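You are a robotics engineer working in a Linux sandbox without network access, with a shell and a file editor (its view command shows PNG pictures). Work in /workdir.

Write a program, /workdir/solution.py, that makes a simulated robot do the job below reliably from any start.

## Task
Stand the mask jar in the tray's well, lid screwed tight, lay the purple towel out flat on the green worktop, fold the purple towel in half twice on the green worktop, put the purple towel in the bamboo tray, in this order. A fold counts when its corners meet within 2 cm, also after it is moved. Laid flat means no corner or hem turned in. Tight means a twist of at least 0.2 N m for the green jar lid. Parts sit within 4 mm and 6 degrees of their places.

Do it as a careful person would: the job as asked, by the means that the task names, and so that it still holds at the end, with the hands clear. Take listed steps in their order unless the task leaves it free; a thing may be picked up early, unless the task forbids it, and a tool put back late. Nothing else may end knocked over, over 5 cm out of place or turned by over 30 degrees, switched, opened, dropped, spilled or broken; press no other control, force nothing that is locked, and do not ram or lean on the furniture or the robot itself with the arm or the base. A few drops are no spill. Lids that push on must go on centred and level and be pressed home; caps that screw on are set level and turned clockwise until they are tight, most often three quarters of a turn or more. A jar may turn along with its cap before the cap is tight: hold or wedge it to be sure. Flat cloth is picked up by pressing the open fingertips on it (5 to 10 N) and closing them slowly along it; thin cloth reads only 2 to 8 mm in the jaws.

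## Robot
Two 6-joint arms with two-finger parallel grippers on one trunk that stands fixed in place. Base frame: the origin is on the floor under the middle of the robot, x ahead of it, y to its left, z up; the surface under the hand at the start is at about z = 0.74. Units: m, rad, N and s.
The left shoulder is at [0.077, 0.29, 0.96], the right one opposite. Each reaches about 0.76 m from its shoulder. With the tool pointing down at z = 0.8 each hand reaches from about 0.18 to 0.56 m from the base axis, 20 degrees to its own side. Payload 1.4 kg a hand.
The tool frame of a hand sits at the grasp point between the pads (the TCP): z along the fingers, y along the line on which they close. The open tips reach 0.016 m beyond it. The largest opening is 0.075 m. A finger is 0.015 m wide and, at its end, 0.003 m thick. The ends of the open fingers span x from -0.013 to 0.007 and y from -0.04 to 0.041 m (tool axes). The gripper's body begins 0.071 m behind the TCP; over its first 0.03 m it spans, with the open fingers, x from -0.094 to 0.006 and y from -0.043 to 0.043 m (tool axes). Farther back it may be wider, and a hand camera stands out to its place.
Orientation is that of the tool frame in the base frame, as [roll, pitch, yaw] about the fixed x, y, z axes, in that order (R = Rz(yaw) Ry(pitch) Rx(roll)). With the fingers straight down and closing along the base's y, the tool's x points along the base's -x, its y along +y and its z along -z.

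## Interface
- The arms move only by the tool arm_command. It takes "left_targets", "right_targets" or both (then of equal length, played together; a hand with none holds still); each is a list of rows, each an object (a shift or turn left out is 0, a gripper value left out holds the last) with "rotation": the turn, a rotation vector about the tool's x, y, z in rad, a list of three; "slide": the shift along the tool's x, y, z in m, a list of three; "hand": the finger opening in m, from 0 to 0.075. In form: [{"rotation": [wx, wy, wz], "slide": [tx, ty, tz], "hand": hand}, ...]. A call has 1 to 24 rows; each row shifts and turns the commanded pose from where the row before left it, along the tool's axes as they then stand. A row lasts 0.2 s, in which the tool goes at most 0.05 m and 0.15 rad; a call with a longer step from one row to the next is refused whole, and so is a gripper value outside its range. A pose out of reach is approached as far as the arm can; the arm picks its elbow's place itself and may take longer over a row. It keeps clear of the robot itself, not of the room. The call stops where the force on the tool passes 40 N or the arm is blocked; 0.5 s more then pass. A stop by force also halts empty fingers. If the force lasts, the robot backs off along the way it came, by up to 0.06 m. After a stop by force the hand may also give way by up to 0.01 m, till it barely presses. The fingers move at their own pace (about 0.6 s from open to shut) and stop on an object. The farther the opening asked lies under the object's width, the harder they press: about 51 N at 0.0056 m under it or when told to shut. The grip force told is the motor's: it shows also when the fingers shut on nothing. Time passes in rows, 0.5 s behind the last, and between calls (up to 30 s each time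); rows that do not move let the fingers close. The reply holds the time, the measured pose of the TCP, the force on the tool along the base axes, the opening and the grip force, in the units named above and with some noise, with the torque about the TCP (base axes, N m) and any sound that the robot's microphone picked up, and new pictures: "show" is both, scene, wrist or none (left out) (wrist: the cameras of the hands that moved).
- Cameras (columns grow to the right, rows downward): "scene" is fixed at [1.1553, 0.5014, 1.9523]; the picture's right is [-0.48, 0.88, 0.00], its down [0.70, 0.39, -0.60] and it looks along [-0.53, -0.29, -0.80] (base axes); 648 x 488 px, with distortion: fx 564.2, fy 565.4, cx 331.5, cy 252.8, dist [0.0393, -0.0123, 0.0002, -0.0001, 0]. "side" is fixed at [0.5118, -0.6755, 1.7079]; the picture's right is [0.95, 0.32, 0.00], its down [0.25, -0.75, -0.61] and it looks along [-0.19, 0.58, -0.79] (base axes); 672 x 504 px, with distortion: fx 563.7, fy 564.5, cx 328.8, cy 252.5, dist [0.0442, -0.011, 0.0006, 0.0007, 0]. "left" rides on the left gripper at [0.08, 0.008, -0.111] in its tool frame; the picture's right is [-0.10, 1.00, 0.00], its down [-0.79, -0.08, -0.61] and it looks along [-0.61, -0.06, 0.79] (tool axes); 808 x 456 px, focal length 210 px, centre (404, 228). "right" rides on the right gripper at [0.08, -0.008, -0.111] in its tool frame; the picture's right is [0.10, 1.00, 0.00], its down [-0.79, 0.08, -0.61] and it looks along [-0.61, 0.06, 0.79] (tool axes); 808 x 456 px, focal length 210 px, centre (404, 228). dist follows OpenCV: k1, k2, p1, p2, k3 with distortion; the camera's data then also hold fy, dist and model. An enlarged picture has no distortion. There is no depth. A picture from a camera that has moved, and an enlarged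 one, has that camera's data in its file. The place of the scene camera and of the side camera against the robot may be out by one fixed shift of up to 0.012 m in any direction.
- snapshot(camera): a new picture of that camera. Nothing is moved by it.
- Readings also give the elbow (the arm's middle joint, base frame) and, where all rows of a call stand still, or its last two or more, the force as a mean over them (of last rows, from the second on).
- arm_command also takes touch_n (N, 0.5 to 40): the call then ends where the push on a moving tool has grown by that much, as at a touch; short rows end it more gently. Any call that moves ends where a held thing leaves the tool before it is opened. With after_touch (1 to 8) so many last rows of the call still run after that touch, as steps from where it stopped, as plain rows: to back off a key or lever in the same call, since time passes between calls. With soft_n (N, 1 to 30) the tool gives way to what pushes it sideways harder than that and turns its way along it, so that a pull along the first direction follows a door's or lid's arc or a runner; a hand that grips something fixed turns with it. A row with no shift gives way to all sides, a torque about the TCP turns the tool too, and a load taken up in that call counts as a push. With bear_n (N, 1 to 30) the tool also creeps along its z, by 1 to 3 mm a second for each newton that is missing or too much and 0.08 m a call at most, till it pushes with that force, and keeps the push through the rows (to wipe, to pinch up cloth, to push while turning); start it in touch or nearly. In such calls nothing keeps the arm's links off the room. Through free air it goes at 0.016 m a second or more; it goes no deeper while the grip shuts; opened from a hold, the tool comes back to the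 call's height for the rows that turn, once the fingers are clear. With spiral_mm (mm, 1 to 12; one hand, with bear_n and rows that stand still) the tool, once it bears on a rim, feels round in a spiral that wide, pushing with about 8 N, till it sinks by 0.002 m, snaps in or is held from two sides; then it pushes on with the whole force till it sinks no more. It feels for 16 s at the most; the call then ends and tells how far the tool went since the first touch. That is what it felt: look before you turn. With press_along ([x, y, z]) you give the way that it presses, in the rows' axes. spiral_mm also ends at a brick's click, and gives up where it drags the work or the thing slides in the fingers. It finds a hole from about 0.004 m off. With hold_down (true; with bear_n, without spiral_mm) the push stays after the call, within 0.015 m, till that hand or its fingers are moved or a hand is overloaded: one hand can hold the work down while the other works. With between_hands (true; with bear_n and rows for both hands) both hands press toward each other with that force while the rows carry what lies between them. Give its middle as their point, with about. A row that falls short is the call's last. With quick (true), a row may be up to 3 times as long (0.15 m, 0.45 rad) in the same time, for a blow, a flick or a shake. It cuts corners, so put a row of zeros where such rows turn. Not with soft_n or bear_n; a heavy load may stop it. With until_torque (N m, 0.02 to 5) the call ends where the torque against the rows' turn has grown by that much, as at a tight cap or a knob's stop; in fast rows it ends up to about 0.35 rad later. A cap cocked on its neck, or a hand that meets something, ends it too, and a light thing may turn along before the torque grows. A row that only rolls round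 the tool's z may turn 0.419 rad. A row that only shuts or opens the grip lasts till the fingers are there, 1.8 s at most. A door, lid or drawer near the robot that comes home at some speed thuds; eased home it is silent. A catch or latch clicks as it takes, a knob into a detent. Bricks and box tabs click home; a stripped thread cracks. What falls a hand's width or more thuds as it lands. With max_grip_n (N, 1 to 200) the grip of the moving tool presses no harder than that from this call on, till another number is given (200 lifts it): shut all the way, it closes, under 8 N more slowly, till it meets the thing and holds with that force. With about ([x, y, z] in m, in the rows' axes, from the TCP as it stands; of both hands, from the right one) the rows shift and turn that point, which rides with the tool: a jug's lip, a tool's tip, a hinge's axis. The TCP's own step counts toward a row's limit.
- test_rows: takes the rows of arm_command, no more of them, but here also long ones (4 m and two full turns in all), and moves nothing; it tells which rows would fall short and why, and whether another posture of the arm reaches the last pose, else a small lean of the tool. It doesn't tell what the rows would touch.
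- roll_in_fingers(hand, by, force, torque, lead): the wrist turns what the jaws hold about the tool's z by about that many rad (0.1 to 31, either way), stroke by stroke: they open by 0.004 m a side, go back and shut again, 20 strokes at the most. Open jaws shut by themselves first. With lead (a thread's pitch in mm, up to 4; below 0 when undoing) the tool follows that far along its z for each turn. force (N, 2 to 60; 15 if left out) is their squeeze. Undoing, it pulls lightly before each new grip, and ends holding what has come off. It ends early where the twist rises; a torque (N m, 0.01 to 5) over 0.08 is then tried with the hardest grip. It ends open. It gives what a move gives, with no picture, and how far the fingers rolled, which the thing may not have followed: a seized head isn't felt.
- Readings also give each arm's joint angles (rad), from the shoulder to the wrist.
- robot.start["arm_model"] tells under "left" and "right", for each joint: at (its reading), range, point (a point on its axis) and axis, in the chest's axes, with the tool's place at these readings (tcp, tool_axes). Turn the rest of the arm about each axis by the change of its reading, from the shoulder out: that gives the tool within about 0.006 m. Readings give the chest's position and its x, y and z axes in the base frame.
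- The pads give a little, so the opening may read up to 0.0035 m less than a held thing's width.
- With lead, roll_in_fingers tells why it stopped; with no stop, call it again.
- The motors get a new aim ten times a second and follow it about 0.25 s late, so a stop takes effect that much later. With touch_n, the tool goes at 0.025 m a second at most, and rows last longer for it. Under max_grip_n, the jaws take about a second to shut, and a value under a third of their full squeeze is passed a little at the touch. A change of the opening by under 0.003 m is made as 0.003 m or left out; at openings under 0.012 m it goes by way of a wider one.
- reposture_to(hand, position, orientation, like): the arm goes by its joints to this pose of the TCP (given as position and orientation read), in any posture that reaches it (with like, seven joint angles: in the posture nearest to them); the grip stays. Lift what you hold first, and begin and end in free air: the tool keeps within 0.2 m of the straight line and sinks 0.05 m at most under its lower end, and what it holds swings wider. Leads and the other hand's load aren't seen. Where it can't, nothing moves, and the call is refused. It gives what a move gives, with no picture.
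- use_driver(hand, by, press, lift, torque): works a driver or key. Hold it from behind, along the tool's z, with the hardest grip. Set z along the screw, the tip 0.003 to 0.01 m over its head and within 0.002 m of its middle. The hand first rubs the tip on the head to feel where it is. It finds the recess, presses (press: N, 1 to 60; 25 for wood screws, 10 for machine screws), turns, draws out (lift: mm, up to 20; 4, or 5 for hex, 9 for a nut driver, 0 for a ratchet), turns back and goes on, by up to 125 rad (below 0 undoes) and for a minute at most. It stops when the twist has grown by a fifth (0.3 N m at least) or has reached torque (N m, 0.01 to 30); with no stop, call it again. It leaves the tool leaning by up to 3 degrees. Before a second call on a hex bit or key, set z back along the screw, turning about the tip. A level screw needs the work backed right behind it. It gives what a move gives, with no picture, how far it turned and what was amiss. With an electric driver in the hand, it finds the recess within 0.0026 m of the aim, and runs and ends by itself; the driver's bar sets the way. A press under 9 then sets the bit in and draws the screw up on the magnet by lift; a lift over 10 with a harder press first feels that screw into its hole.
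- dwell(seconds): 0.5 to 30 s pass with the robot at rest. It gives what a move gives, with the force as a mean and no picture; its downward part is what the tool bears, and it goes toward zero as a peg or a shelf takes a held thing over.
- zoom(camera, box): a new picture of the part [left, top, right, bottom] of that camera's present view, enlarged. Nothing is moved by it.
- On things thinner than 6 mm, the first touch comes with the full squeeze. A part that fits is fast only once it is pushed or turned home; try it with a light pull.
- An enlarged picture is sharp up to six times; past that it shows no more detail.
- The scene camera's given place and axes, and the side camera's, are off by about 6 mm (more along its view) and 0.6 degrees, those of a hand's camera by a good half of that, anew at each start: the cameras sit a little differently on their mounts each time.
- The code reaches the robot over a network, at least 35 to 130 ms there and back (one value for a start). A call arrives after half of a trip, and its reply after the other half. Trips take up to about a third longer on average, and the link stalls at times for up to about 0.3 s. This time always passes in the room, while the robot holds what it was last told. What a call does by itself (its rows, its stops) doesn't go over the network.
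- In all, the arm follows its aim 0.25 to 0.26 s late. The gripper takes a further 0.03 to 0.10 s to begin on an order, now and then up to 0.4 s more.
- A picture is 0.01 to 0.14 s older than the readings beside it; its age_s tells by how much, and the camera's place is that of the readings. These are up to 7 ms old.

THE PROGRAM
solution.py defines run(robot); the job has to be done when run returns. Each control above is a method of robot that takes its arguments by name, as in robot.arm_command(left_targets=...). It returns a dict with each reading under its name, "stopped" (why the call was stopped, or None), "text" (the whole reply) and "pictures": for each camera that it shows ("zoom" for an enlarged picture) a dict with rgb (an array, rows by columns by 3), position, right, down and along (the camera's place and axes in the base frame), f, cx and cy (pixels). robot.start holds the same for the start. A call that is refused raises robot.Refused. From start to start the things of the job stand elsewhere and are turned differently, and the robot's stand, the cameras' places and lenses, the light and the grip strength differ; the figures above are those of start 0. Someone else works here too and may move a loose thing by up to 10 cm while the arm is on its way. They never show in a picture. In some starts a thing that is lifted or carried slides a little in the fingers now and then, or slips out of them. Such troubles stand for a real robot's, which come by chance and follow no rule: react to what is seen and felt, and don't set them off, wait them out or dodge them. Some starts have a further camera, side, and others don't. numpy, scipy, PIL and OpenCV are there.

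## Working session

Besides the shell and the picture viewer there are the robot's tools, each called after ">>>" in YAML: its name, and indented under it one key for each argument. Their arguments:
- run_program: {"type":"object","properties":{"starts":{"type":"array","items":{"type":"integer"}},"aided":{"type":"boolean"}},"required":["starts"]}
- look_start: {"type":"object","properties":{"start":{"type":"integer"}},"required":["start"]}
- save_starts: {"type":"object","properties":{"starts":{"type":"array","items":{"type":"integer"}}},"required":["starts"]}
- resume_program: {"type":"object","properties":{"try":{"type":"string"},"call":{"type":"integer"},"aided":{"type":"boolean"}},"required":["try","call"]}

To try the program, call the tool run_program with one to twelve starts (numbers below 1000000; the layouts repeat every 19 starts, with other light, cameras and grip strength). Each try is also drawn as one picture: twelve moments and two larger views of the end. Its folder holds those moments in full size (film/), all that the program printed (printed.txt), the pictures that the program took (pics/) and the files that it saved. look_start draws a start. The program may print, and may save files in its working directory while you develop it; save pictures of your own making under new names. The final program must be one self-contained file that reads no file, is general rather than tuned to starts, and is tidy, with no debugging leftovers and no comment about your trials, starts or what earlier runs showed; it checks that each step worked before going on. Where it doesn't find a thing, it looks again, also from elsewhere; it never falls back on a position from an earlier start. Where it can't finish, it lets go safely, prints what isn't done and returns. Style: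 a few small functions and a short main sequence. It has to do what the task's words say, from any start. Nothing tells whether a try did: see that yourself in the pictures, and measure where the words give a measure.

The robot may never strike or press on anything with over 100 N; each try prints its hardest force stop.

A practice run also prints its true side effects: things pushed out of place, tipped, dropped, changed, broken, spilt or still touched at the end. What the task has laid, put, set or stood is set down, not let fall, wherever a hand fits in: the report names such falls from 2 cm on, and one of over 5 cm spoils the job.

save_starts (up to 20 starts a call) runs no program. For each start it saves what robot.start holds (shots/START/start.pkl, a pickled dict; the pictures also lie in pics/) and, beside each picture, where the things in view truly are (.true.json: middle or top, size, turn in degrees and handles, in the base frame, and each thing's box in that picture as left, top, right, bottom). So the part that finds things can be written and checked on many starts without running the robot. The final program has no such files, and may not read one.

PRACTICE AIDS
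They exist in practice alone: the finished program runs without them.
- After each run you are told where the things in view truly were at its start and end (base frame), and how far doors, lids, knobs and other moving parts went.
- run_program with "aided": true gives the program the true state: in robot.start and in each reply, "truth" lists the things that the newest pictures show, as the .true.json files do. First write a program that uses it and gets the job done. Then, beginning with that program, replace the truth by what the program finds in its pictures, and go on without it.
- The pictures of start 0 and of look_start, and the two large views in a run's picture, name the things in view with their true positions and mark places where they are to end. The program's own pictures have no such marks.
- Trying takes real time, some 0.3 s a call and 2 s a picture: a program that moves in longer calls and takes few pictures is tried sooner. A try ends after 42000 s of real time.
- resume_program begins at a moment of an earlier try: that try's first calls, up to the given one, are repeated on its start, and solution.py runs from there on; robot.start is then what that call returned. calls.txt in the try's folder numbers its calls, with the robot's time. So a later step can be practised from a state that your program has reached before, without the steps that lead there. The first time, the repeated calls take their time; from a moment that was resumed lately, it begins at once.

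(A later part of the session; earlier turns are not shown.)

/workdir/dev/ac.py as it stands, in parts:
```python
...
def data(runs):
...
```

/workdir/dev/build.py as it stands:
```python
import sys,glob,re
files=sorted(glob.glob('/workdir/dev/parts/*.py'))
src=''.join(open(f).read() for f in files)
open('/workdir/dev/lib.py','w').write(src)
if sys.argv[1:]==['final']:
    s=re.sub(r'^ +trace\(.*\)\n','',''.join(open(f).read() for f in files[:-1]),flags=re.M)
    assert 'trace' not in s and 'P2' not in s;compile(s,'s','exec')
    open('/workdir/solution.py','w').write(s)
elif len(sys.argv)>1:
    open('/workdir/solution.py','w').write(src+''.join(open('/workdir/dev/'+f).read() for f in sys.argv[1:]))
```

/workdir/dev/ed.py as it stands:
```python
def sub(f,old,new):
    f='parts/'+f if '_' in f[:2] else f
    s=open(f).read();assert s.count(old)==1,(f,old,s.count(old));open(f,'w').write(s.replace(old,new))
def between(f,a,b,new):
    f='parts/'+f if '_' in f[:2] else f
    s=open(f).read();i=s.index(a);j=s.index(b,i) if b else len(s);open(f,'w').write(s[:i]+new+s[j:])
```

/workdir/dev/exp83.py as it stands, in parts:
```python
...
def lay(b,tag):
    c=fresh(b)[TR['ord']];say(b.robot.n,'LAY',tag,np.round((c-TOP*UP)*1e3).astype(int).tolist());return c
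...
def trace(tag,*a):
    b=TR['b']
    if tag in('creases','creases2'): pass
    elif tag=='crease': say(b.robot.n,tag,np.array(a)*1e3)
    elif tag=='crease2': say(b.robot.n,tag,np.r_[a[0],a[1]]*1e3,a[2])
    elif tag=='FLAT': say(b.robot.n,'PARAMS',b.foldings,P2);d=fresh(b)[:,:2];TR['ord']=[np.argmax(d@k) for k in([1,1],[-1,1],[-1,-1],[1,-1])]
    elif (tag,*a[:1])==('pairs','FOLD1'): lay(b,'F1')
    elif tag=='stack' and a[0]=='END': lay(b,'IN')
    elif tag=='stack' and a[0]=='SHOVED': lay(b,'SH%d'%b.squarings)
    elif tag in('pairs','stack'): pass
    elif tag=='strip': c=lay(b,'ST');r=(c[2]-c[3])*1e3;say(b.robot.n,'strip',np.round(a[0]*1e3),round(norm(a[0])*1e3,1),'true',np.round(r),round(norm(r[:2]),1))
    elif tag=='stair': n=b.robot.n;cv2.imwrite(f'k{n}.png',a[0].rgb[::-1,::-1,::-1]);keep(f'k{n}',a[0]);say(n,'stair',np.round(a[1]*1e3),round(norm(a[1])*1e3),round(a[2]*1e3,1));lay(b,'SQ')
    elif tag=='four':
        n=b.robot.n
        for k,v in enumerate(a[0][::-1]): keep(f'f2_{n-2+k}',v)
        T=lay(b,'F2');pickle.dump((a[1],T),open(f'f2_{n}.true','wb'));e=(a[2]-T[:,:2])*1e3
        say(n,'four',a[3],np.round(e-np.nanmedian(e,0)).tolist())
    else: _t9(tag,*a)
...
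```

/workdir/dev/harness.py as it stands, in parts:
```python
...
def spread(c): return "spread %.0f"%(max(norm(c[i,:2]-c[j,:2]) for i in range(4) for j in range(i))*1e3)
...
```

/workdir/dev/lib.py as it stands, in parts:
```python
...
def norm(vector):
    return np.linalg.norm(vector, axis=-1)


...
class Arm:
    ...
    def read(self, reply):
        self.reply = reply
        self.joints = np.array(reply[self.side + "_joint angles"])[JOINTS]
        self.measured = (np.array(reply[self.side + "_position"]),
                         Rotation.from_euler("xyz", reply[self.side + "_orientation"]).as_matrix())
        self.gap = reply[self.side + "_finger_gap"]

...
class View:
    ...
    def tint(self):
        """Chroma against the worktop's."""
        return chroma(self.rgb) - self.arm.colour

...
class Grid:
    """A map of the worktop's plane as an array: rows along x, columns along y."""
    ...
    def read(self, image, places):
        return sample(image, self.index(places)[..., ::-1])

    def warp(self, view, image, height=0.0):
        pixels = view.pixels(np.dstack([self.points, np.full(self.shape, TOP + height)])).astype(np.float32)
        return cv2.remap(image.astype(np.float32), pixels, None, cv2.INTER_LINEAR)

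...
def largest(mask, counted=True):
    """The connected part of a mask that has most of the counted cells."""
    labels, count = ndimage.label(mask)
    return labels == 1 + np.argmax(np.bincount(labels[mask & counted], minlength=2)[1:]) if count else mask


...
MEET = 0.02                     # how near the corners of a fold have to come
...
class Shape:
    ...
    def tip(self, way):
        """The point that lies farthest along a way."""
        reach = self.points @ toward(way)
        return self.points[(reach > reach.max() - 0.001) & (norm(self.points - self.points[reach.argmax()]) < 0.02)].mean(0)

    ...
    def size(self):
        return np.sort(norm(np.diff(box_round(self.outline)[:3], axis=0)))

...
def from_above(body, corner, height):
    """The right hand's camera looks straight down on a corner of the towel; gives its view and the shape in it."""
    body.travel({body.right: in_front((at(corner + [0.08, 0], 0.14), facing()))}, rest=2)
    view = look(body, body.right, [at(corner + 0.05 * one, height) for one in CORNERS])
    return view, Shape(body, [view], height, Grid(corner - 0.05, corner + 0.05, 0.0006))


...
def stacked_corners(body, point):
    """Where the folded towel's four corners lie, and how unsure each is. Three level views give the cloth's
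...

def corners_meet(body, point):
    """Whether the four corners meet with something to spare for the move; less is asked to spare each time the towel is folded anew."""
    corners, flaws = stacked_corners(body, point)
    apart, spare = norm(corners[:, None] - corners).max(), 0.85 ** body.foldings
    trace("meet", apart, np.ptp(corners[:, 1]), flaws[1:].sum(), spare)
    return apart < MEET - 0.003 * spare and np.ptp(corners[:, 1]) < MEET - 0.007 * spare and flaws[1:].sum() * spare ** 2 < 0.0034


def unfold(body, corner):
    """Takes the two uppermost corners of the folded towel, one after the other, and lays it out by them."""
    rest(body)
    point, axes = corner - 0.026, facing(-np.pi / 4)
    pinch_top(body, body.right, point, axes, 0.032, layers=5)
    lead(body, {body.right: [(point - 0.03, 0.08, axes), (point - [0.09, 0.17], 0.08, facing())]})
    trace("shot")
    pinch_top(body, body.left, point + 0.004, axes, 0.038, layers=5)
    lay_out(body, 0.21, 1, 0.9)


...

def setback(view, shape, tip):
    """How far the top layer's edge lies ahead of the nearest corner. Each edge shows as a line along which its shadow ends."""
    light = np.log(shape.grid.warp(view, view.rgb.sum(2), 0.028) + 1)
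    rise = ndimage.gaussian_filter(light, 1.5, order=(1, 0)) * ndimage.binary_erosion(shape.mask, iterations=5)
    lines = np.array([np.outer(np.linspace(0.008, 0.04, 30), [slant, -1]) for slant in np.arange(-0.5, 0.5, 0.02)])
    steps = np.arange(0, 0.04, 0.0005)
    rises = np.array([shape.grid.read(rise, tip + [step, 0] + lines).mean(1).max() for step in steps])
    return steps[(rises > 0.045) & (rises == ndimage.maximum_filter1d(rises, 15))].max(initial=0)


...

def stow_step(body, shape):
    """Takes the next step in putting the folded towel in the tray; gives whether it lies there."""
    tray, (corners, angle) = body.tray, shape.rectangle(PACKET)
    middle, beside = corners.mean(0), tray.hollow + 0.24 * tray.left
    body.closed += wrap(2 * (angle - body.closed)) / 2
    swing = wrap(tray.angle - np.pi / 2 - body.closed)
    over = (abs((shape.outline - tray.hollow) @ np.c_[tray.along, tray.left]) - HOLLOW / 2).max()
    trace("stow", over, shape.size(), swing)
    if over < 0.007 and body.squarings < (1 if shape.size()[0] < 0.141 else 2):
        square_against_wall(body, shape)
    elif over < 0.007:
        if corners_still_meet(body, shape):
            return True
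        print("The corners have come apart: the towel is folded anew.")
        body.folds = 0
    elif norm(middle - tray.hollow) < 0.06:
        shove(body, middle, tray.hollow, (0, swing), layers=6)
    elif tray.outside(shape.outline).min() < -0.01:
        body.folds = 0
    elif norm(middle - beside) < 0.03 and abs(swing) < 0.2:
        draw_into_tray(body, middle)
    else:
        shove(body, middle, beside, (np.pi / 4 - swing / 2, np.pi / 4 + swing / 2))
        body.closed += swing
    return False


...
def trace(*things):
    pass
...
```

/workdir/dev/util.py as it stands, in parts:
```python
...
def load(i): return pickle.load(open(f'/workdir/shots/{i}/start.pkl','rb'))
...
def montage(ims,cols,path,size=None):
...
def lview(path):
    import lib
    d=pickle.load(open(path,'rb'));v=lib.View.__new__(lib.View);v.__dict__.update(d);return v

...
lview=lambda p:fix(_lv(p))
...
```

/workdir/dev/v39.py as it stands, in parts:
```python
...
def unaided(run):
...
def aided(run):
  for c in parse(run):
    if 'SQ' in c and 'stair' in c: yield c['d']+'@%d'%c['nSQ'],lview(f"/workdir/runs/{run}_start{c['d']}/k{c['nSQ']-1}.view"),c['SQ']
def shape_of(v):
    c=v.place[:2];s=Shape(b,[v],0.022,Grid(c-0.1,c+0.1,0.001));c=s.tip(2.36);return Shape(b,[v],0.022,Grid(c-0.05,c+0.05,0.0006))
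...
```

View /workdir/pics/m.png

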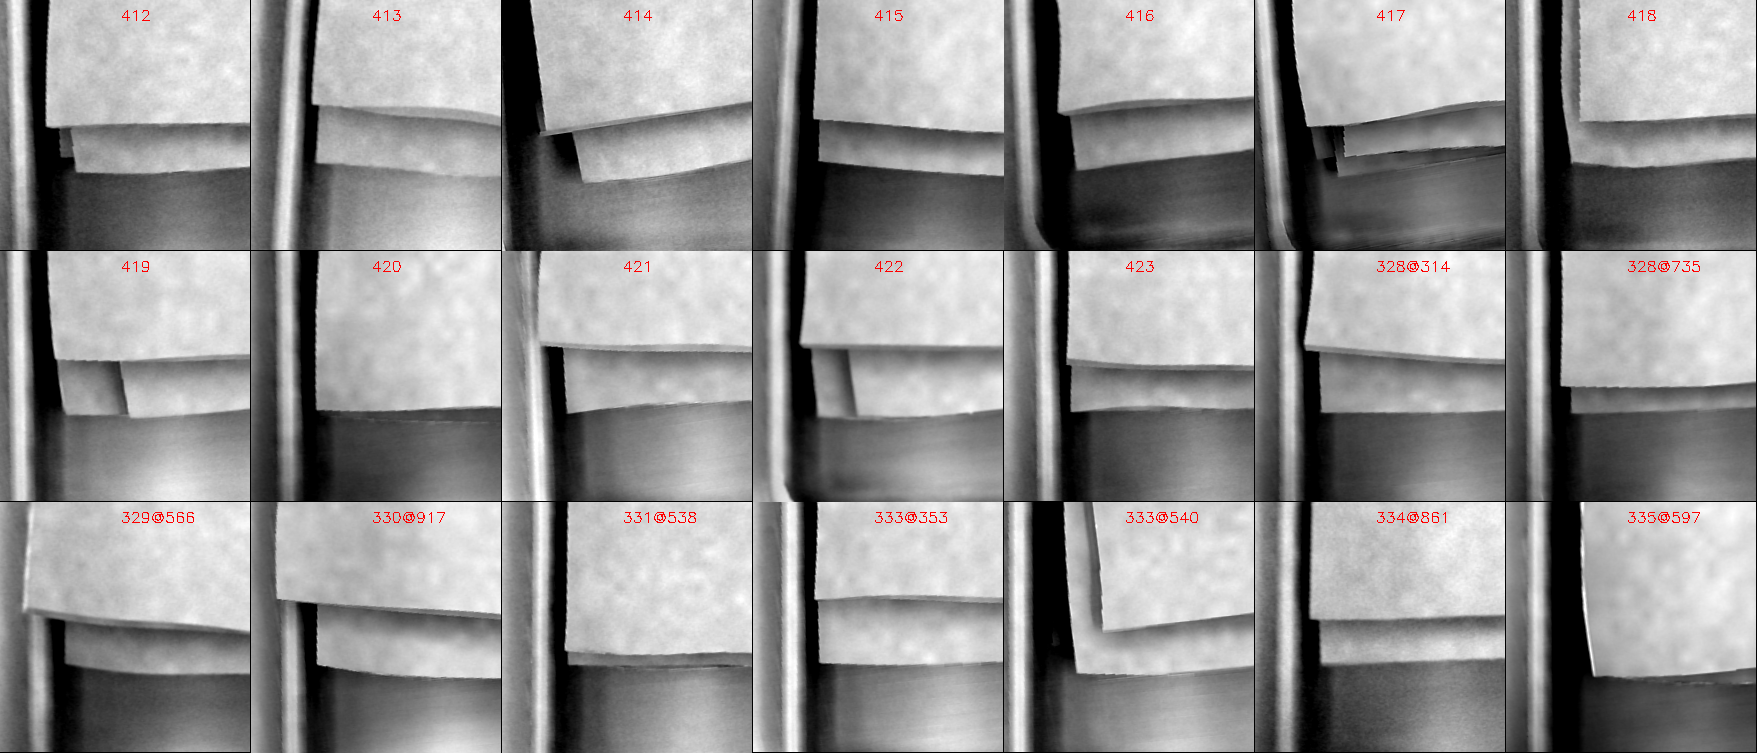

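```bash
cd /workdir/dev; grep -h " stow" /workdir/runs/133_start328/dev.txt | head -4; cat > ac3.py <<'E'
import glob,re,ast,numpy as np
R=[]
for run in '130','131','133':
  for d in sorted(glob.glob(f'/workdir/runs/{run}_start*')):
    for l in open(d+'/dev.txt'):
        m=re.search(r' stow .*?\[(.*?)\]',l)
        if m: size=[float(x) for x in m[1].split()]
        m=re.search(r'^(\d+) LAY SQ (.*)',l)
        if m: p=np.array(ast.literal_eval(m[2]));R.append((size[1]*(1e3 if size[1]<1 else 1),size[0]*(1e3 if size[1]<1 else 1),run,d[-3:],m[1],(p[:,0]-p[:,0].min()).tolist(),(p[:,1]-p[:,1].max()).tolist()))
for r in sorted(R): print('%.0f %.0f %s %s@%s'%r[:5],*r[5:])
E
python3 ac3.py; sed -n '/^def look(/,/^def survey/p' parts/b_vision.py | head -120; sed -n '/^def look_round/,/^def /p' parts/c_things.py
```

```text
283 stow 0.30 [148.2 231.7] 1.57
292 stow 0.22 [153. 231.] -4.371e-08
302 stow 0.0035 [156.6 228.2] 0.03491
310 stow -0.0035 [127.5 231. ] -4.371e-08
216 134 130 301@326 [2, 0, 5, 13] [0, -2, 0, 0]
220 135 133 331@538 [1, 2, 0, 4] [0, -3, 0, 0]
220 130 130 301@583 [16, 0, 0, 6] [0, -10, -7, -9]
221 129 130 313@468 [11, 9, 0, 5] [0, 0, -2, 0]
221 130 131 322@707 [17, 4, 0, 6] [0, -2, -4, -6]
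222 126 133 334@861 [6, 0, 0, 10] [0, -8, -2, 0]
222 132 131 320@944 [2, 0, 5, 11] [-1, -4, 0, 0]
223 137 130 311@988 [17, 1, 0, 12] [0, -6, -6, -9]
224 125 131 317@310 [3, 1, 0, 14] [0, -6, -6, -5]
224 130 133 335@597 [3, 2, 0, 0] [0, -13, -12, -7]
224 132 130 307@1262 [15, 0, 0, 5] [0, -1, -5, -3]
224 132 130 311@338 [17, 10, 0, 5] [0, 0, -6, -2]
224 134 130 308@392 [9, 4, 0, 7] [0, 0, -5, -1]
224 134 130 305@377 [12, 2, 0, 5] [0, -8, -8, -7]
224 130 131 323@908 [36, 2, 0, 12] [-5, -11, -8, 0]
224 126 130 315@747 [11, 0, 0, 9] [0, -8, -11, -17]
225 136 130 308@640 [18, 3, 0, 6] [0, -8, -10, -6]
225 123 131 325@781 [0, 11, 12, 24] [-6, -11, -11, 0]
225 129 131 321@587 [2, 0, 3, 14] [-11, -8, -8, 0]
226 134 131 326@403 [5, 1, 0, 10] [0, -2, -6, -2]
226 128 133 328@735 [14, 5, 0, 6] [0, -8, -2, 0]
227 135 131 321@359 [5, 1, 0, 10] [0, 0, -3, 0]
228 138 133 333@540 [7, 0, 2, 10] [0, -11, -7, -13]
228 134 131 318@595 [9, 0, 1, 14] [0, -10, -7, -7]
228 134 133 333@353 [5, 1, 0, 13] [-3, -3, -1, 0]
228 137 130 305@619 [9, 5, 0, 12] [0, -5, -11, -4]
230 128 131 320@350 [5, 2, 0, 16] [0, -5, -5, 0]
230 138 131 314@388 [32, 5, 0, 13] [-3, -9, -8, 0]
230 134 133 329@566 [12, 8, 0, 11] [-7, -7, -7, 0]
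231 128 133 328@314 [9, 7, 0, 14] [-2, -1, -2, 0]
231 129 133 330@917 [9, 7, 0, 13] [-7, -7, -7, 0]
231 131 131 319@371 [6, 5, 0, 13] [-2, -2, -2, 0]
231 134 131 322@954 [14, 7, 0, 4] [0, -2, -5, -5]
231 132 131 327@451 [14, 5, 0, 11] [0, -5, -12, -7]
233 137 131 326@610 [11, 5, 0, 6] [0, -10, -6, -11]
233 138 131 324@566 [12, 0, 4, 12] [0, -6, -1, -1]
233 128 131 317@592 [17, 8, 0, 12] [0, -5, -7, -7]
233 138 131 327@766 [12, 8, 0, 20] [0, -3, -9, -11]
234 133 131 319@881 [14, 11, 0, 16] [0, -1, -4, -6]
236 132 131 314@756 [16, 6, 0, 12] [0, 0, 0, -4]
236 138 131 319@616 [23, 6, 0, 7] [0, -11, -9, -12]
def look(body, arm, points=None):
    """A new view of a hand's camera; with points, enlarged to the part that holds them."""
    if points is None:
        return View(body.robot.snapshot(camera=arm.side)["pictures"][arm.side], arm)
    whole = look(body, arm)
    pixels, size = whole.pixels(points), np.array(whole.rgb.shape[1::-1])
    half = np.clip((np.ptp(pixels, axis=0) / size).max(), 1 / 6, 1) * size / 2
    middle = np.clip((pixels.min(0) + pixels.max(0)) / 2, half, size - half)
    box = [int(round(edge)) for edge in (*(middle - half), *(middle + half))]
    return View(body.robot.zoom(camera=arm.side, box=box)["pictures"]["zoom"], arm)
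```

```bash
cd /workdir/dev; cat > v40.py <<'E'
import sys,glob,json
from util import *
ims=[]
for d in sys.argv[1:]:
    js=sorted(glob.glob(f'/workdir/runs/{d}/pics/*zoom.json'),key=lambda p:int(p.split('/')[-1].split('_')[0]))
    low=[p for p in js if json.load(open(p))['position'][2]<0.82][-3:]
    print([p.split('/')[-1] for p in low])
    ims+=[cv2.resize(cv2.imread(p[:-4]+'png')[...,::-1],(480,270)) for p in low]
montage(ims,3,'/workdir/pics/m.png')
E
python3 v40.py 136_start419 136_start420 136_start422; grep -n "^def look_round" -A22 parts/*.py | cut -d- -f3- | head -40
```

```text
['1318_zoom.json', '1321_zoom.json', '1324_zoom.json']
['659_zoom.json', '662_zoom.json', '665_zoom.json']
['341_zoom.json', '344_zoom.json', '347_zoom.json']
parts/b_vision.py:338:def look_round(body):
    """Looks anew where everything is; a tray that is covered is taken to be where it last showed."""
    scan(body, (SURVEY[2:] if body.searching else [SURVEY[1], SURVEY[3]]) + [REST])
    body.searching = False
    with suppress(Failed):
        body.tray = Tray(body)


def look(body, arm, points=None):
    """A new view of a hand's camera; with points, enlarged to the part that holds them."""
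    if points is None:
        return View(body.robot.snapshot(camera=arm.side)["pictures"][arm.side], arm)
    whole = look(body, arm)
    pixels, size = whole.pixels(points), np.array(whole.rgb.shape[1::-1])
    half = np.clip((np.ptp(pixels, axis=0) / size).max(), 1 / 6, 1) * size / 2
    middle = np.clip((pixels.min(0) + pixels.max(0)) / 2, half, size - half)
    box = [int(round(edge)) for edge in (*(middle - half), *(middle + half))]
    return View(body.robot.zoom(camera=arm.side, box=box)["pictures"]["zoom"], arm)
```

View /workdir/pics/m.png

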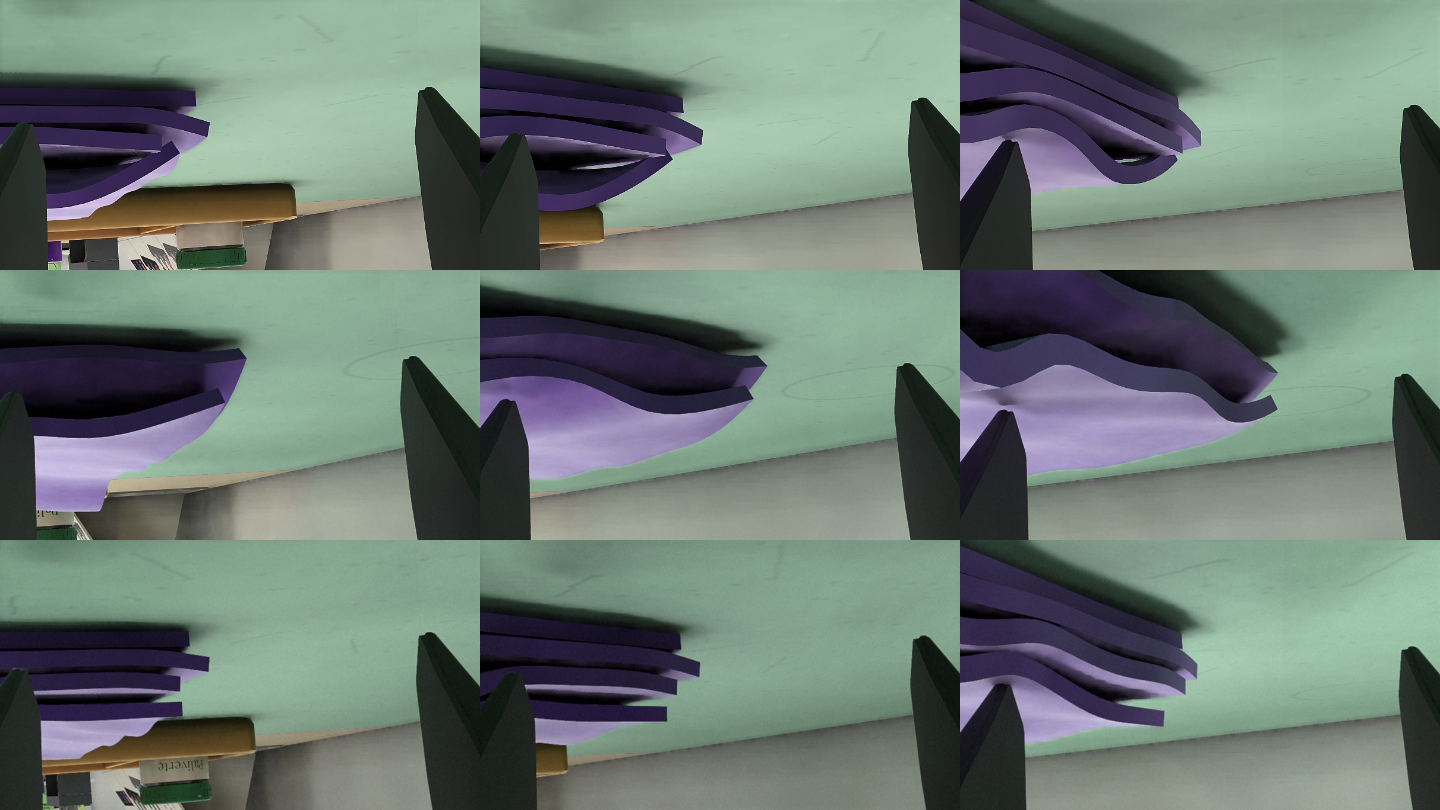

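```bash
cd /workdir/dev; cat > ac4.py <<'E'
from ac import *
from util import *
from lib import *
from multiprocessing import Pool
def hull(views,point):
    masks = [largest(ndimage.median_filter(view.tint[..., 1] < -0.27, 5)) for view in views]
    grid, tips = Grid(point - 0.04, point + 0.04, 0.0005), np.full((41, 2), np.nan)
    for level in range(40):
        solid = grid.points[np.min([grid.warp(view, mask, level / 1000) for view, mask in zip(views, masks)], axis=0) > 0.5]
        if len(solid):
            tips[level] = solid[solid.sum(1) > solid.sum(1).max() - 0.0014].mean(0)
    flaws = np.convolve(np.fmin(norm(np.diff(tips, axis=0)), 0.003), [1, 1])
    levels = min(([a, b, c, d] for a in range(1, 6) for b in range(a + 4, 13) for c in range(b + 4, 30) for d in range(c + 5, 40)),
                 key=lambda four: flaws[four].sum())
    return tips,flaws,levels
def one(c):
    n=c['nF2']-1;d=c['d']
    c['point']=pickle.load(open(f'{d}/f2_{n}.true','rb'))[0]
    c['tips'],c['flaws'],c['levels']=hull([lview(f'{d}/f2_{k}.view') for k in (n,n-1,n-2)],c['point']);return c
if __name__=='__main__':
    A=Pool(4).map(one,data(['120','130','131','133','135']));pickle.dump(A,open('ac4.pkl','wb'))
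    for c in sorted(A,key=lambda c:c['T'][2,1]-c['T'][0,1])[-22:]:
        q=(c['tips'][c['levels']]-c['point'])*1e3
        print(c['run'],c['d'][-3:],c['nF2'],c['levels'],'y',np.round(q[:,1]),'true',np.round(c['T'][:,1]-c['T'][:2,1].max()),'m %.0f %.1f'%(c['meet'][0],c['meet'][2]),'t %.0f'%spread(c['T']))
    G=[c for c in A if c['meet'][0]<19]
    Y=np.array([(c['tips'][c['levels']]-c['point'])*1e3 for c in G]);print(np.percentile(Y[:,:2,1].max(1),[0,5,25,50,75,90,95,100]).round(),np.percentile(Y[:,:2,0].max(1),[0,5,25,50,75,90,95,100]).round())
    print(np.bincount([c['levels'][3]-c['levels'][0] for c in G]),np.bincount([c['levels'][3] for c in G]))
E
python3 ac4.py
```

```text
131 324 359 [3, 11, 15, 24] y [ 2.  8. 13.  1.] true [-3.  0.  8. -4.] m 13 5.0 t 12
120 219 518 [2, 6, 14, 21] y [ -6. -25.   7.  11.] true [-4.  0.  8. 12.] m 43 6.8 t 17
131 314 565 [5, 9, 16, 27] y [ -7.  -6.   2. -10.] true [ 0.  0. 12. -3.] m 15 6.8 t 16
131 327 590 [4, 10, 18, 28] y [ 0.  5. 12. -4.] true [ -5.   0.   7. -10.] m 25 1.7 t 25
120 219 688 [3, 11, 15, 24] y [-13.  -4.  -1. -11.] true [-8.  0.  5. -7.] m 13 4.2 t 13
131 314 722 [3, 10, 16, 26] y [-6.  2.  7. -5.] true [-8.  0.  5. -8.] m 16 1.1 t 16
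131 327 732 [3, 11, 17, 25] y [-11.  -3.   3. -10.] true [-7.  0.  6. -7.] m 15 4.0 t 14
130 313 426 [5, 12, 18, 24] y [-8. -4.  5. -1.] true [-5.  0.  9.  2.] m 13 4.2 t 14
130 315 358 [5, 11, 19, 28] y [ 3.  4. 16. -5.] true [-2.  0. 12. -9.] m 21 5.7 t 21
131 326 576 [4, 10, 15, 23] y [ 1.  9. 14. 11.] true [-9.  0.  5.  2.] m 14 0.7 t 15
133 335 393 [4, 10, 17, 27] y [-1.  2. 11. -1.] true [-1.  0. 13.  0.] m 14 5.4 t 15
120 215 1022 [3, 7, 14, 29] y [-4.  2. 11.  1.] true [-7.  0.  8. -3.] m 15 2.7 t 15
130 311 709 [4, 10, 17, 23] y [-4.  1. 11.  1.] true [-6.  0.  9.  6.] m 15 6.1 t 16
133 331 292 [1, 8, 13, 20] y [-8.  2.  7.  1.] true [-9.  0.  6. -1.] m 17 1.2 t 17
120 213 460 [4, 10, 17, 30] y [-10.  -3.   6. -24.] true [-7.  0.  9. -5.] m 36 4.7 t 18
120 222 458 [3, 8, 13, 28] y [-8. -2.  7.  4.] true [-5.  0. 11.  7.] m 15 3.8 t 16
120 222 901 [3, 10, 16, 26] y [-9. -3.  6. -1.] true [-7.  0.  9.  1.] m 15 1.1 t 16
130 316 850 [1, 5, 14, 21] y [-17.  -5.   4.  10.] true [-5.  0. 11. 17.] m 26 8.8 t 22
130 307 834 [3, 10, 17, 23] y [-6.  0. 10.  4.] true [-8.  0.  9.  3.] m 17 2.1 t 17
133 334 653 [4, 8, 13, 25] y [-11. -14.   6.   2.] true [-3.  0. 14. 11.] m 21 6.6 t 17
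130 307 670 [5, 10, 14, 20] y [-4. 11. 13. 13.] true [-6.  0. 14. 16.] m 19 6.5 t 22
133 328 540 [1, 12, 16, 24] y [-13.  10.  10.   8.] true [-8.  0. 15. 12.] m 23 5.5 t 23
[-9. -7. -4. -2.  1.  3.  5.  9.] [-20. -10.  -4.  -2.   1.   4.   5.  12.]
[ 0  0  0  0  0  0  0  0  0  0  0  0  0  1  0  0  1  2  5 11 11 12 12  9
  5  3  2] [ 0  0  0  0  0  0  0  0  0  0  0  0  0  0  0  0  0  1  2  1  1  1  8  9
  9 12 10 11  6  2  0  1]
```

```bash
cd /workdir/dev; ls /workdir/runs/136_start420/pics | grep "^6[0-5].*zoom.png" | tr '\n' ' '; cat > v41.py <<'E'
import sys,glob,json
from util import *
d,a,b=sys.argv[1],int(sys.argv[2]),int(sys.argv[3])
ps=sorted(glob.glob(f'/workdir/runs/{d}/pics/*zoom.png'),key=lambda p:int(p.split('/')[-1].split('_')[0]))
ims=[]
for p in ps:
    n=int(p.split('/')[-1].split('_')[0])
    if a<=n<=b: I=np.ascontiguousarray(cv2.resize(cv2.imread(p)[::-1,::-1,::-1],(440,248)));cv2.putText(I,str(n),(5,20),0,.6,(255,0,0),2);ims.append(I)
montage(ims,3,'/workdir/pics/m.png')
E
python3 v41.py 136_start420 615 657
```

```text
600_zoom.png 603_zoom.png 605_zoom.png 607_zoom.png 609_zoom.png 619_zoom.png 622_zoom.png 629_zoom.png 639_zoom.png 641_zoom.png 644_zoom.png 647_zoom.png 659_zoom.png 
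```

View /workdir/pics/m.png

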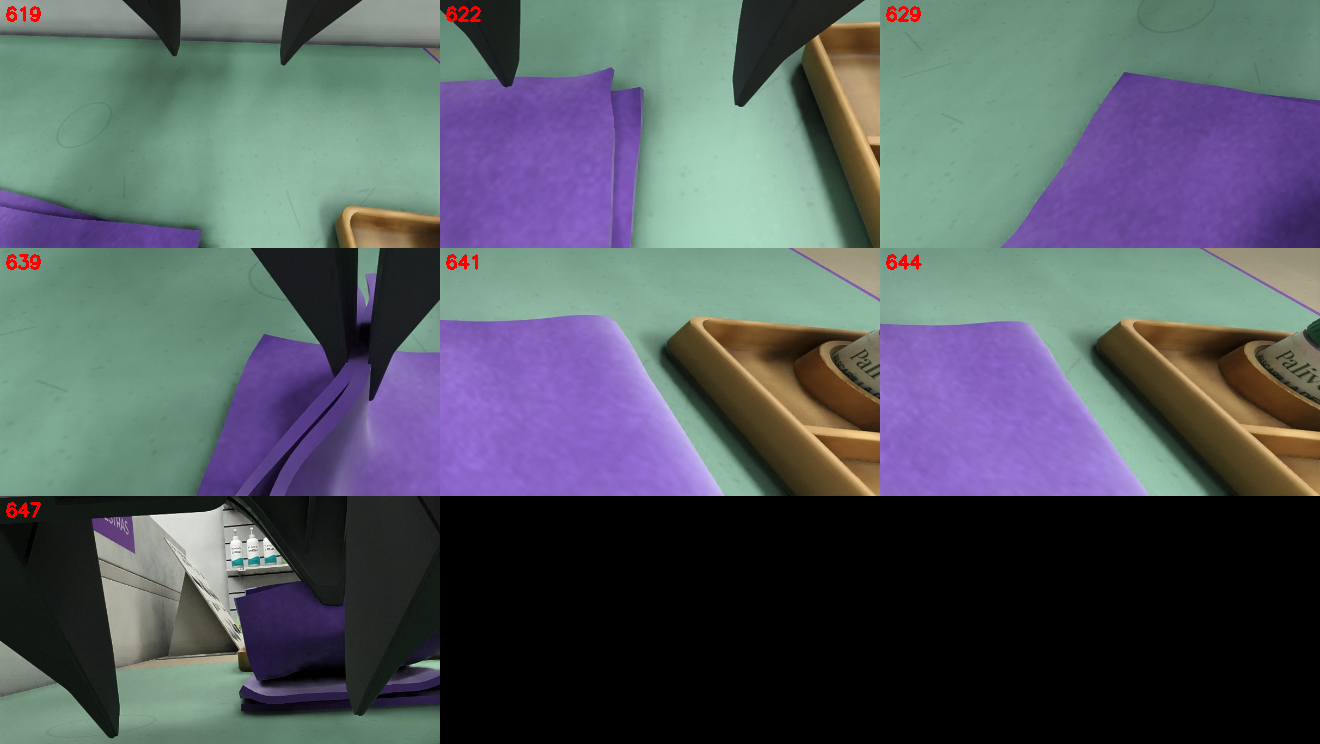

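```bash
cd /workdir/dev; cat > e_.py <<'E'
from ed import *
between("f_fold.py","def setback(","def stow_step",'''def setback(view, shape, tip, way, band):
    """How far along a way from a tip the last edge of a layer crosses a band. Each edge shows as a line along which its shadow ends."""
    light = np.log(shape.grid.warp(view, view.rgb.sum(2), 0.028) + 1)
    rise = np.dstack([ndimage.gaussian_filter(light, 1.5, order) for order in ((1, 0), (0, 1))]) @ way
    rise *= ndimage.binary_erosion(shape.mask, iterations=5)
    line, steps = np.linspace(*band, 30), np.arange(0, 0.035, 0.0005)
    lines = np.array([tip + line + np.outer(norm(line), slant * way) for slant in np.arange(-0.5, 0.5, 0.02)])
    rises = np.array([shape.grid.read(rise, lines + step * way).mean(1).max() for step in steps])
    trace("rises", rises)
    return steps[(rises > 0.045) & (rises == ndimage.maximum_filter1d(rises, 15))].max(initial=0)


def corners_still_meet(body, shape):
    """Whether the corners that show from above meet, with the folded towel in the tray."""
    tray = body.tray
    view, shape = from_above(body, shape.tip(tray.angle + 2.36), 0.022)
    nearest, leftmost = shape.tip(tray.angle + 2.79), shape.tip(tray.angle + 1.82)
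    ahead = setback(view, shape, nearest, tray.along, np.outer([0.008, 0.04], -tray.left)) + 0.0025
    aside = setback(view, shape, nearest, -tray.left, np.outer([0.0035, 0.0075], tray.along))
    trace("stair", view, nearest - leftmost, ahead, aside)
    return np.hypot(max(ahead, (leftmost - nearest) @ tray.along), aside + (leftmost - nearest) @ tray.left) < MEET


''')
between("f_fold.py","def corners_meet(","def unfold",'''def corners_meet(body, point):
    """Whether the four corners meet at a point, with something to spare for the move; a little less each time the towel is folded anew.
    If the lowest that shows lies beyond the point, the upper layers hang over the lower ones and hide them."""
    corners, flaws = stacked_corners(body, point)
    apart, spare = norm(corners[:, None] - corners).max(), 0.92 ** body.foldings
    trace("meet", apart, np.ptp(corners[:, 1]), flaws[1:].sum(), spare, corners[0] - point)
    seen = corners[0, 1] < point[1] + 0.009 / spare and flaws[1:].sum() < 0.0045 / spare
    return seen and apart < MEET - 0.004 * spare and np.ptp(corners[:, 1]) < MEET - 0.007 * spare


''')
sub("exp83.py","round(a[2]*1e3,1));lay(b,'SQ')","round(a[2]*1e3,1),round(a[3]*1e3,1));lay(b,'SQ')")
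E
python3 e_.py; python3 build.py; cat > v42.py <<'E'
from v39 import *
import lib
last=[];lib.trace=lambda t,*a:last.append(a[0])
for name,v,T in [*unaided(136),*aided(133),*aided(131),*aided(130)]:
    s=shape_of(v);n,l=s.tip(2.79),s.tip(1.82);al,le=np.eye(2)
    a=setback(v,s,n,al,np.outer([.008,.04],-le))+.0025;b_=setback(v,s,n,-le,np.outer([.0035,.0075],al))
    m=np.hypot(max(a,(l-n)[0]),b_+(l-n)[1])*1e3
    if b_ or last[-1].max()>.025 or T is None: print(name,'ahead %.1f aside %.1f (peak %.3f) -> %.0f'%(a*1e3,b_*1e3,last[-1].max(),m),'' if T is None else ('true %.0f'%spread(T),(T[:,1]-T[:,1].max()).tolist()))
E
python3 v42.py 2>&1 | tail -50
```

```text
412 ahead 12.5 aside 0.5 (peak 0.107) -> 15 
413 ahead 15.0 aside 0.0 (peak 0.028) -> 15 
414 ahead 13.5 aside 0.0 (peak 0.017) -> 20 
415 ahead 11.5 aside 1.0 (peak 0.053) -> 12 
416 ahead 16.0 aside 0.0 (peak 0.385) -> 17 
417 ahead 13.5 aside 0.0 (peak 0.170) -> 17 
418 ahead 10.0 aside 2.0 (peak 0.071) -> 11 
419 ahead 12.5 aside 13.0 (peak 0.146) -> 20 
420 ahead 4.5 aside 0.5 (peak 0.070) -> 5 
421 ahead 16.5 aside 1.5 (peak 0.067) -> 19 
422 ahead 17.0 aside 7.5 (peak 0.146) -> 20 
423 ahead 12.5 aside 2.0 (peak 0.083) -> 13 
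328@314 ahead 16.0 aside 1.0 (peak 0.082) -> 16 ('true 14', [-2.0, -1.0, -2.0, 0.0])
328@735 ahead 7.5 aside 3.0 (peak 0.053) -> 10 ('true 14', [0.0, -8.0, -2.0, 0.0])
329@566 ahead 12.5 aside 0.5 (peak 0.049) -> 17 ('true 13', [-7.0, -7.0, -7.0, 0.0])
330@917 ahead 15.5 aside 0.0 (peak 0.028) -> 20 ('true 15', [-7.0, -7.0, -7.0, 0.0])
331@538 ahead 4.5 aside 0.0 (peak 0.044) -> 5 ('true 4', [0.0, -3.0, 0.0, 0.0])
333@353 ahead 17.0 aside 1.0 (peak 0.084) -> 17 ('true 13', [-3.0, -3.0, -1.0, 0.0])
333@540 ahead 11.5 aside 1.0 (peak 0.075) -> 15 ('true 13', [0.0, -11.0, -7.0, -13.0])
334@861 ahead 11.5 aside 1.0 (peak 0.139) -> 12 ('true 13', [0.0, -8.0, -2.0, 0.0])
335@597 ahead 2.5 aside 1.0 (peak 0.332) -> 8 ('true 13', [0.0, -13.0, -12.0, -7.0])
314@756 ahead 15.0 aside 1.0 (peak 0.071) -> 15 ('true 16', [0.0, 0.0, 0.0, -4.0])
317@310 ahead 14.0 aside 4.5 (peak 0.476) -> 17 ('true 14', [0.0, -6.0, -6.0, -5.0])
317@592 ahead 14.0 aside 2.5 (peak 0.047) -> 17 ('true 18', [0.0, -5.0, -7.0, -7.0])
318@595 ahead 15.5 aside 1.0 (peak 0.164) -> 21 ('true 14', [0.0, -10.0, -7.0, -7.0])
319@371 ahead 12.5 aside 1.0 (peak 0.061) -> 13 ('true 13', [-2.0, -2.0, -2.0, 0.0])
320@350 ahead 18.0 aside 0.0 (peak 0.403) -> 19 ('true 17', [0.0, -5.0, -5.0, 0.0])
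321@359 ahead 12.5 aside 0.5 (peak 0.236) -> 13 ('true 10', [0.0, 0.0, -3.0, 0.0])
321@587 ahead 15.5 aside 0.0 (peak 0.069) -> 19 ('true 16', [-11.0, -8.0, -8.0, 0.0])
322@707 ahead 8.5 aside 1.0 (peak 0.114) -> 21 ('true 17', [0.0, -2.0, -4.0, -6.0])
323@908 ahead 13.5 aside 0.0 (peak 0.033) -> 19 ('true 36', [-5.0, -11.0, -8.0, 0.0])
325@781 ahead 27.0 aside 0.0 (peak 0.033) -> 27 ('true 25', [-6.0, -11.0, -11.0, 0.0])
326@403 ahead 13.0 aside 3.0 (peak 0.078) -> 14 ('true 11', [0.0, -2.0, -6.0, -2.0])
326@610 ahead 7.0 aside 0.0 (peak 0.029) -> 14 ('true 13', [0.0, -10.0, -6.0, -11.0])
327@451 ahead 15.0 aside 0.0 (peak 0.037) -> 23 ('true 18', [0.0, -5.0, -12.0, -7.0])
327@766 ahead 22.0 aside 0.0 (peak 0.028) -> 24 ('true 20', [0.0, -3.0, -9.0, -11.0])
```

```bash
cd /workdir/runs/136_start419; grep -v "arm_command\|snapshot\|zoom\|test_rows" calls.txt | tr '\n' ';'; echo; ls film; ls pics | awk -F_ '$1<330' | grep png | sort -n | tr '\n' ' '; cat /workdir/runs/136_start4*/printed.txt | sort | uniq -c
```

```text
134 201.7 s reposture_to;145 216.1 s reposture_to;268 493.7 s reposture_to;273 499.4 s reposture_to;277 503.9 s reposture_to;279 505.7 s reposture_to;671 1301.6 s reposture_to;678 1316.0 s reposture_to;684 1328.5 s reposture_to;926 1834.9 s reposture_to;944 1876.5 s reposture_to;
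00_0s.png
01_56s.png
02_134s.png
03_211s.png
04_422s.png
05_650s.png
06_890s.png
07_1099s.png
08_1503s.png
09_1854s.png
10_2400s.png
11_2536s.png
000_left.png 000_right.png 000_scene.png 000_side.png 001_left.png 001_right.png 002_left.png 002_right.png 003_left.png 003_right.png 005_left.png 005_right.png 006_left.png 006_right.png 007_left.png 007_right.png 009_left.png 009_right.png 010_left.png 010_right.png 011_left.png 011_right.png 016_left.png 016_right.png 017_left.png 017_right.png 019_left.png 019_right.png 022_left.png 023_zoom.png 027_left.png 027_right.png 029_left.png 029_right.png 030_left.png 030_right.png 033_left.png 034_zoom.png 043_left.png 044_zoom.png 051_left.png 051_right.png 052_left.png 052_right.png 054_left.png 054_right.png 057_left.png 058_zoom.png 067_left.png 068_zoom.png 085_left.png 086_zoom.png 099_left.png 099_right.png 101_left.png 101_right.png 102_left.png 102_right.png 105_left.png 106_zoom.png 107_left.png 108_zoom.png 111_left.png 112_zoom.png 120_left.png 121_zoom.png 125_right.png 126_zoom.png 158_left.png 159_zoom.png 164_left.png 165_zoom.png 174_left.png 174_right.png 175_left.png 175_right.png 176_left.png 176_right.png 179_right.png 180_zoom.png 188_right.png 189_zoom.png 199_left.png 199_right.png 200_left.png 200_right.png 201_left.png 201_right.png 204_left.png 204_right.png 206_left.png 206_right.png 207_left.png 207_right.png 211_left.png 211_right.png 213_left.png 213_right.png 214_left.png 214_right.png 218_left.png 218_right.png 220_left.png 220_right.png 221_left.png 221_right.png 228_right.png 246_left.png 246_right.png 247_left.png 247_right.png 248_left.png 248_right.png 255_right.png 270_left.png 270_right.png 271_left.png 271_right.png 272_left.png 272_right.png 279_left.png 298_left.png 298_right.png 299_left.png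 299_right.png 300_left.png 300_right.png 326_left.png 326_right.png 327_left.png 327_right.png 328_left.png 328_right.png      12 The closed jar stands in the well, and the folded towel lies in the tray.
     16 The corners don't meet closely enough: the towel is folded anew.
      3 The corners have come apart: the towel is folded anew.
      5 Trying again: a hand was stopped on its way
      2 Trying again: a hand was stopped over the towel
      4 Trying again: the fingers missed the towel
      3 Trying again: the jar isn't where it was seen
      2 Trying again: the lid isn't where it was seen
      1 Trying again: the towel was lost on the way
      2 Trying again: the towel was not found
```

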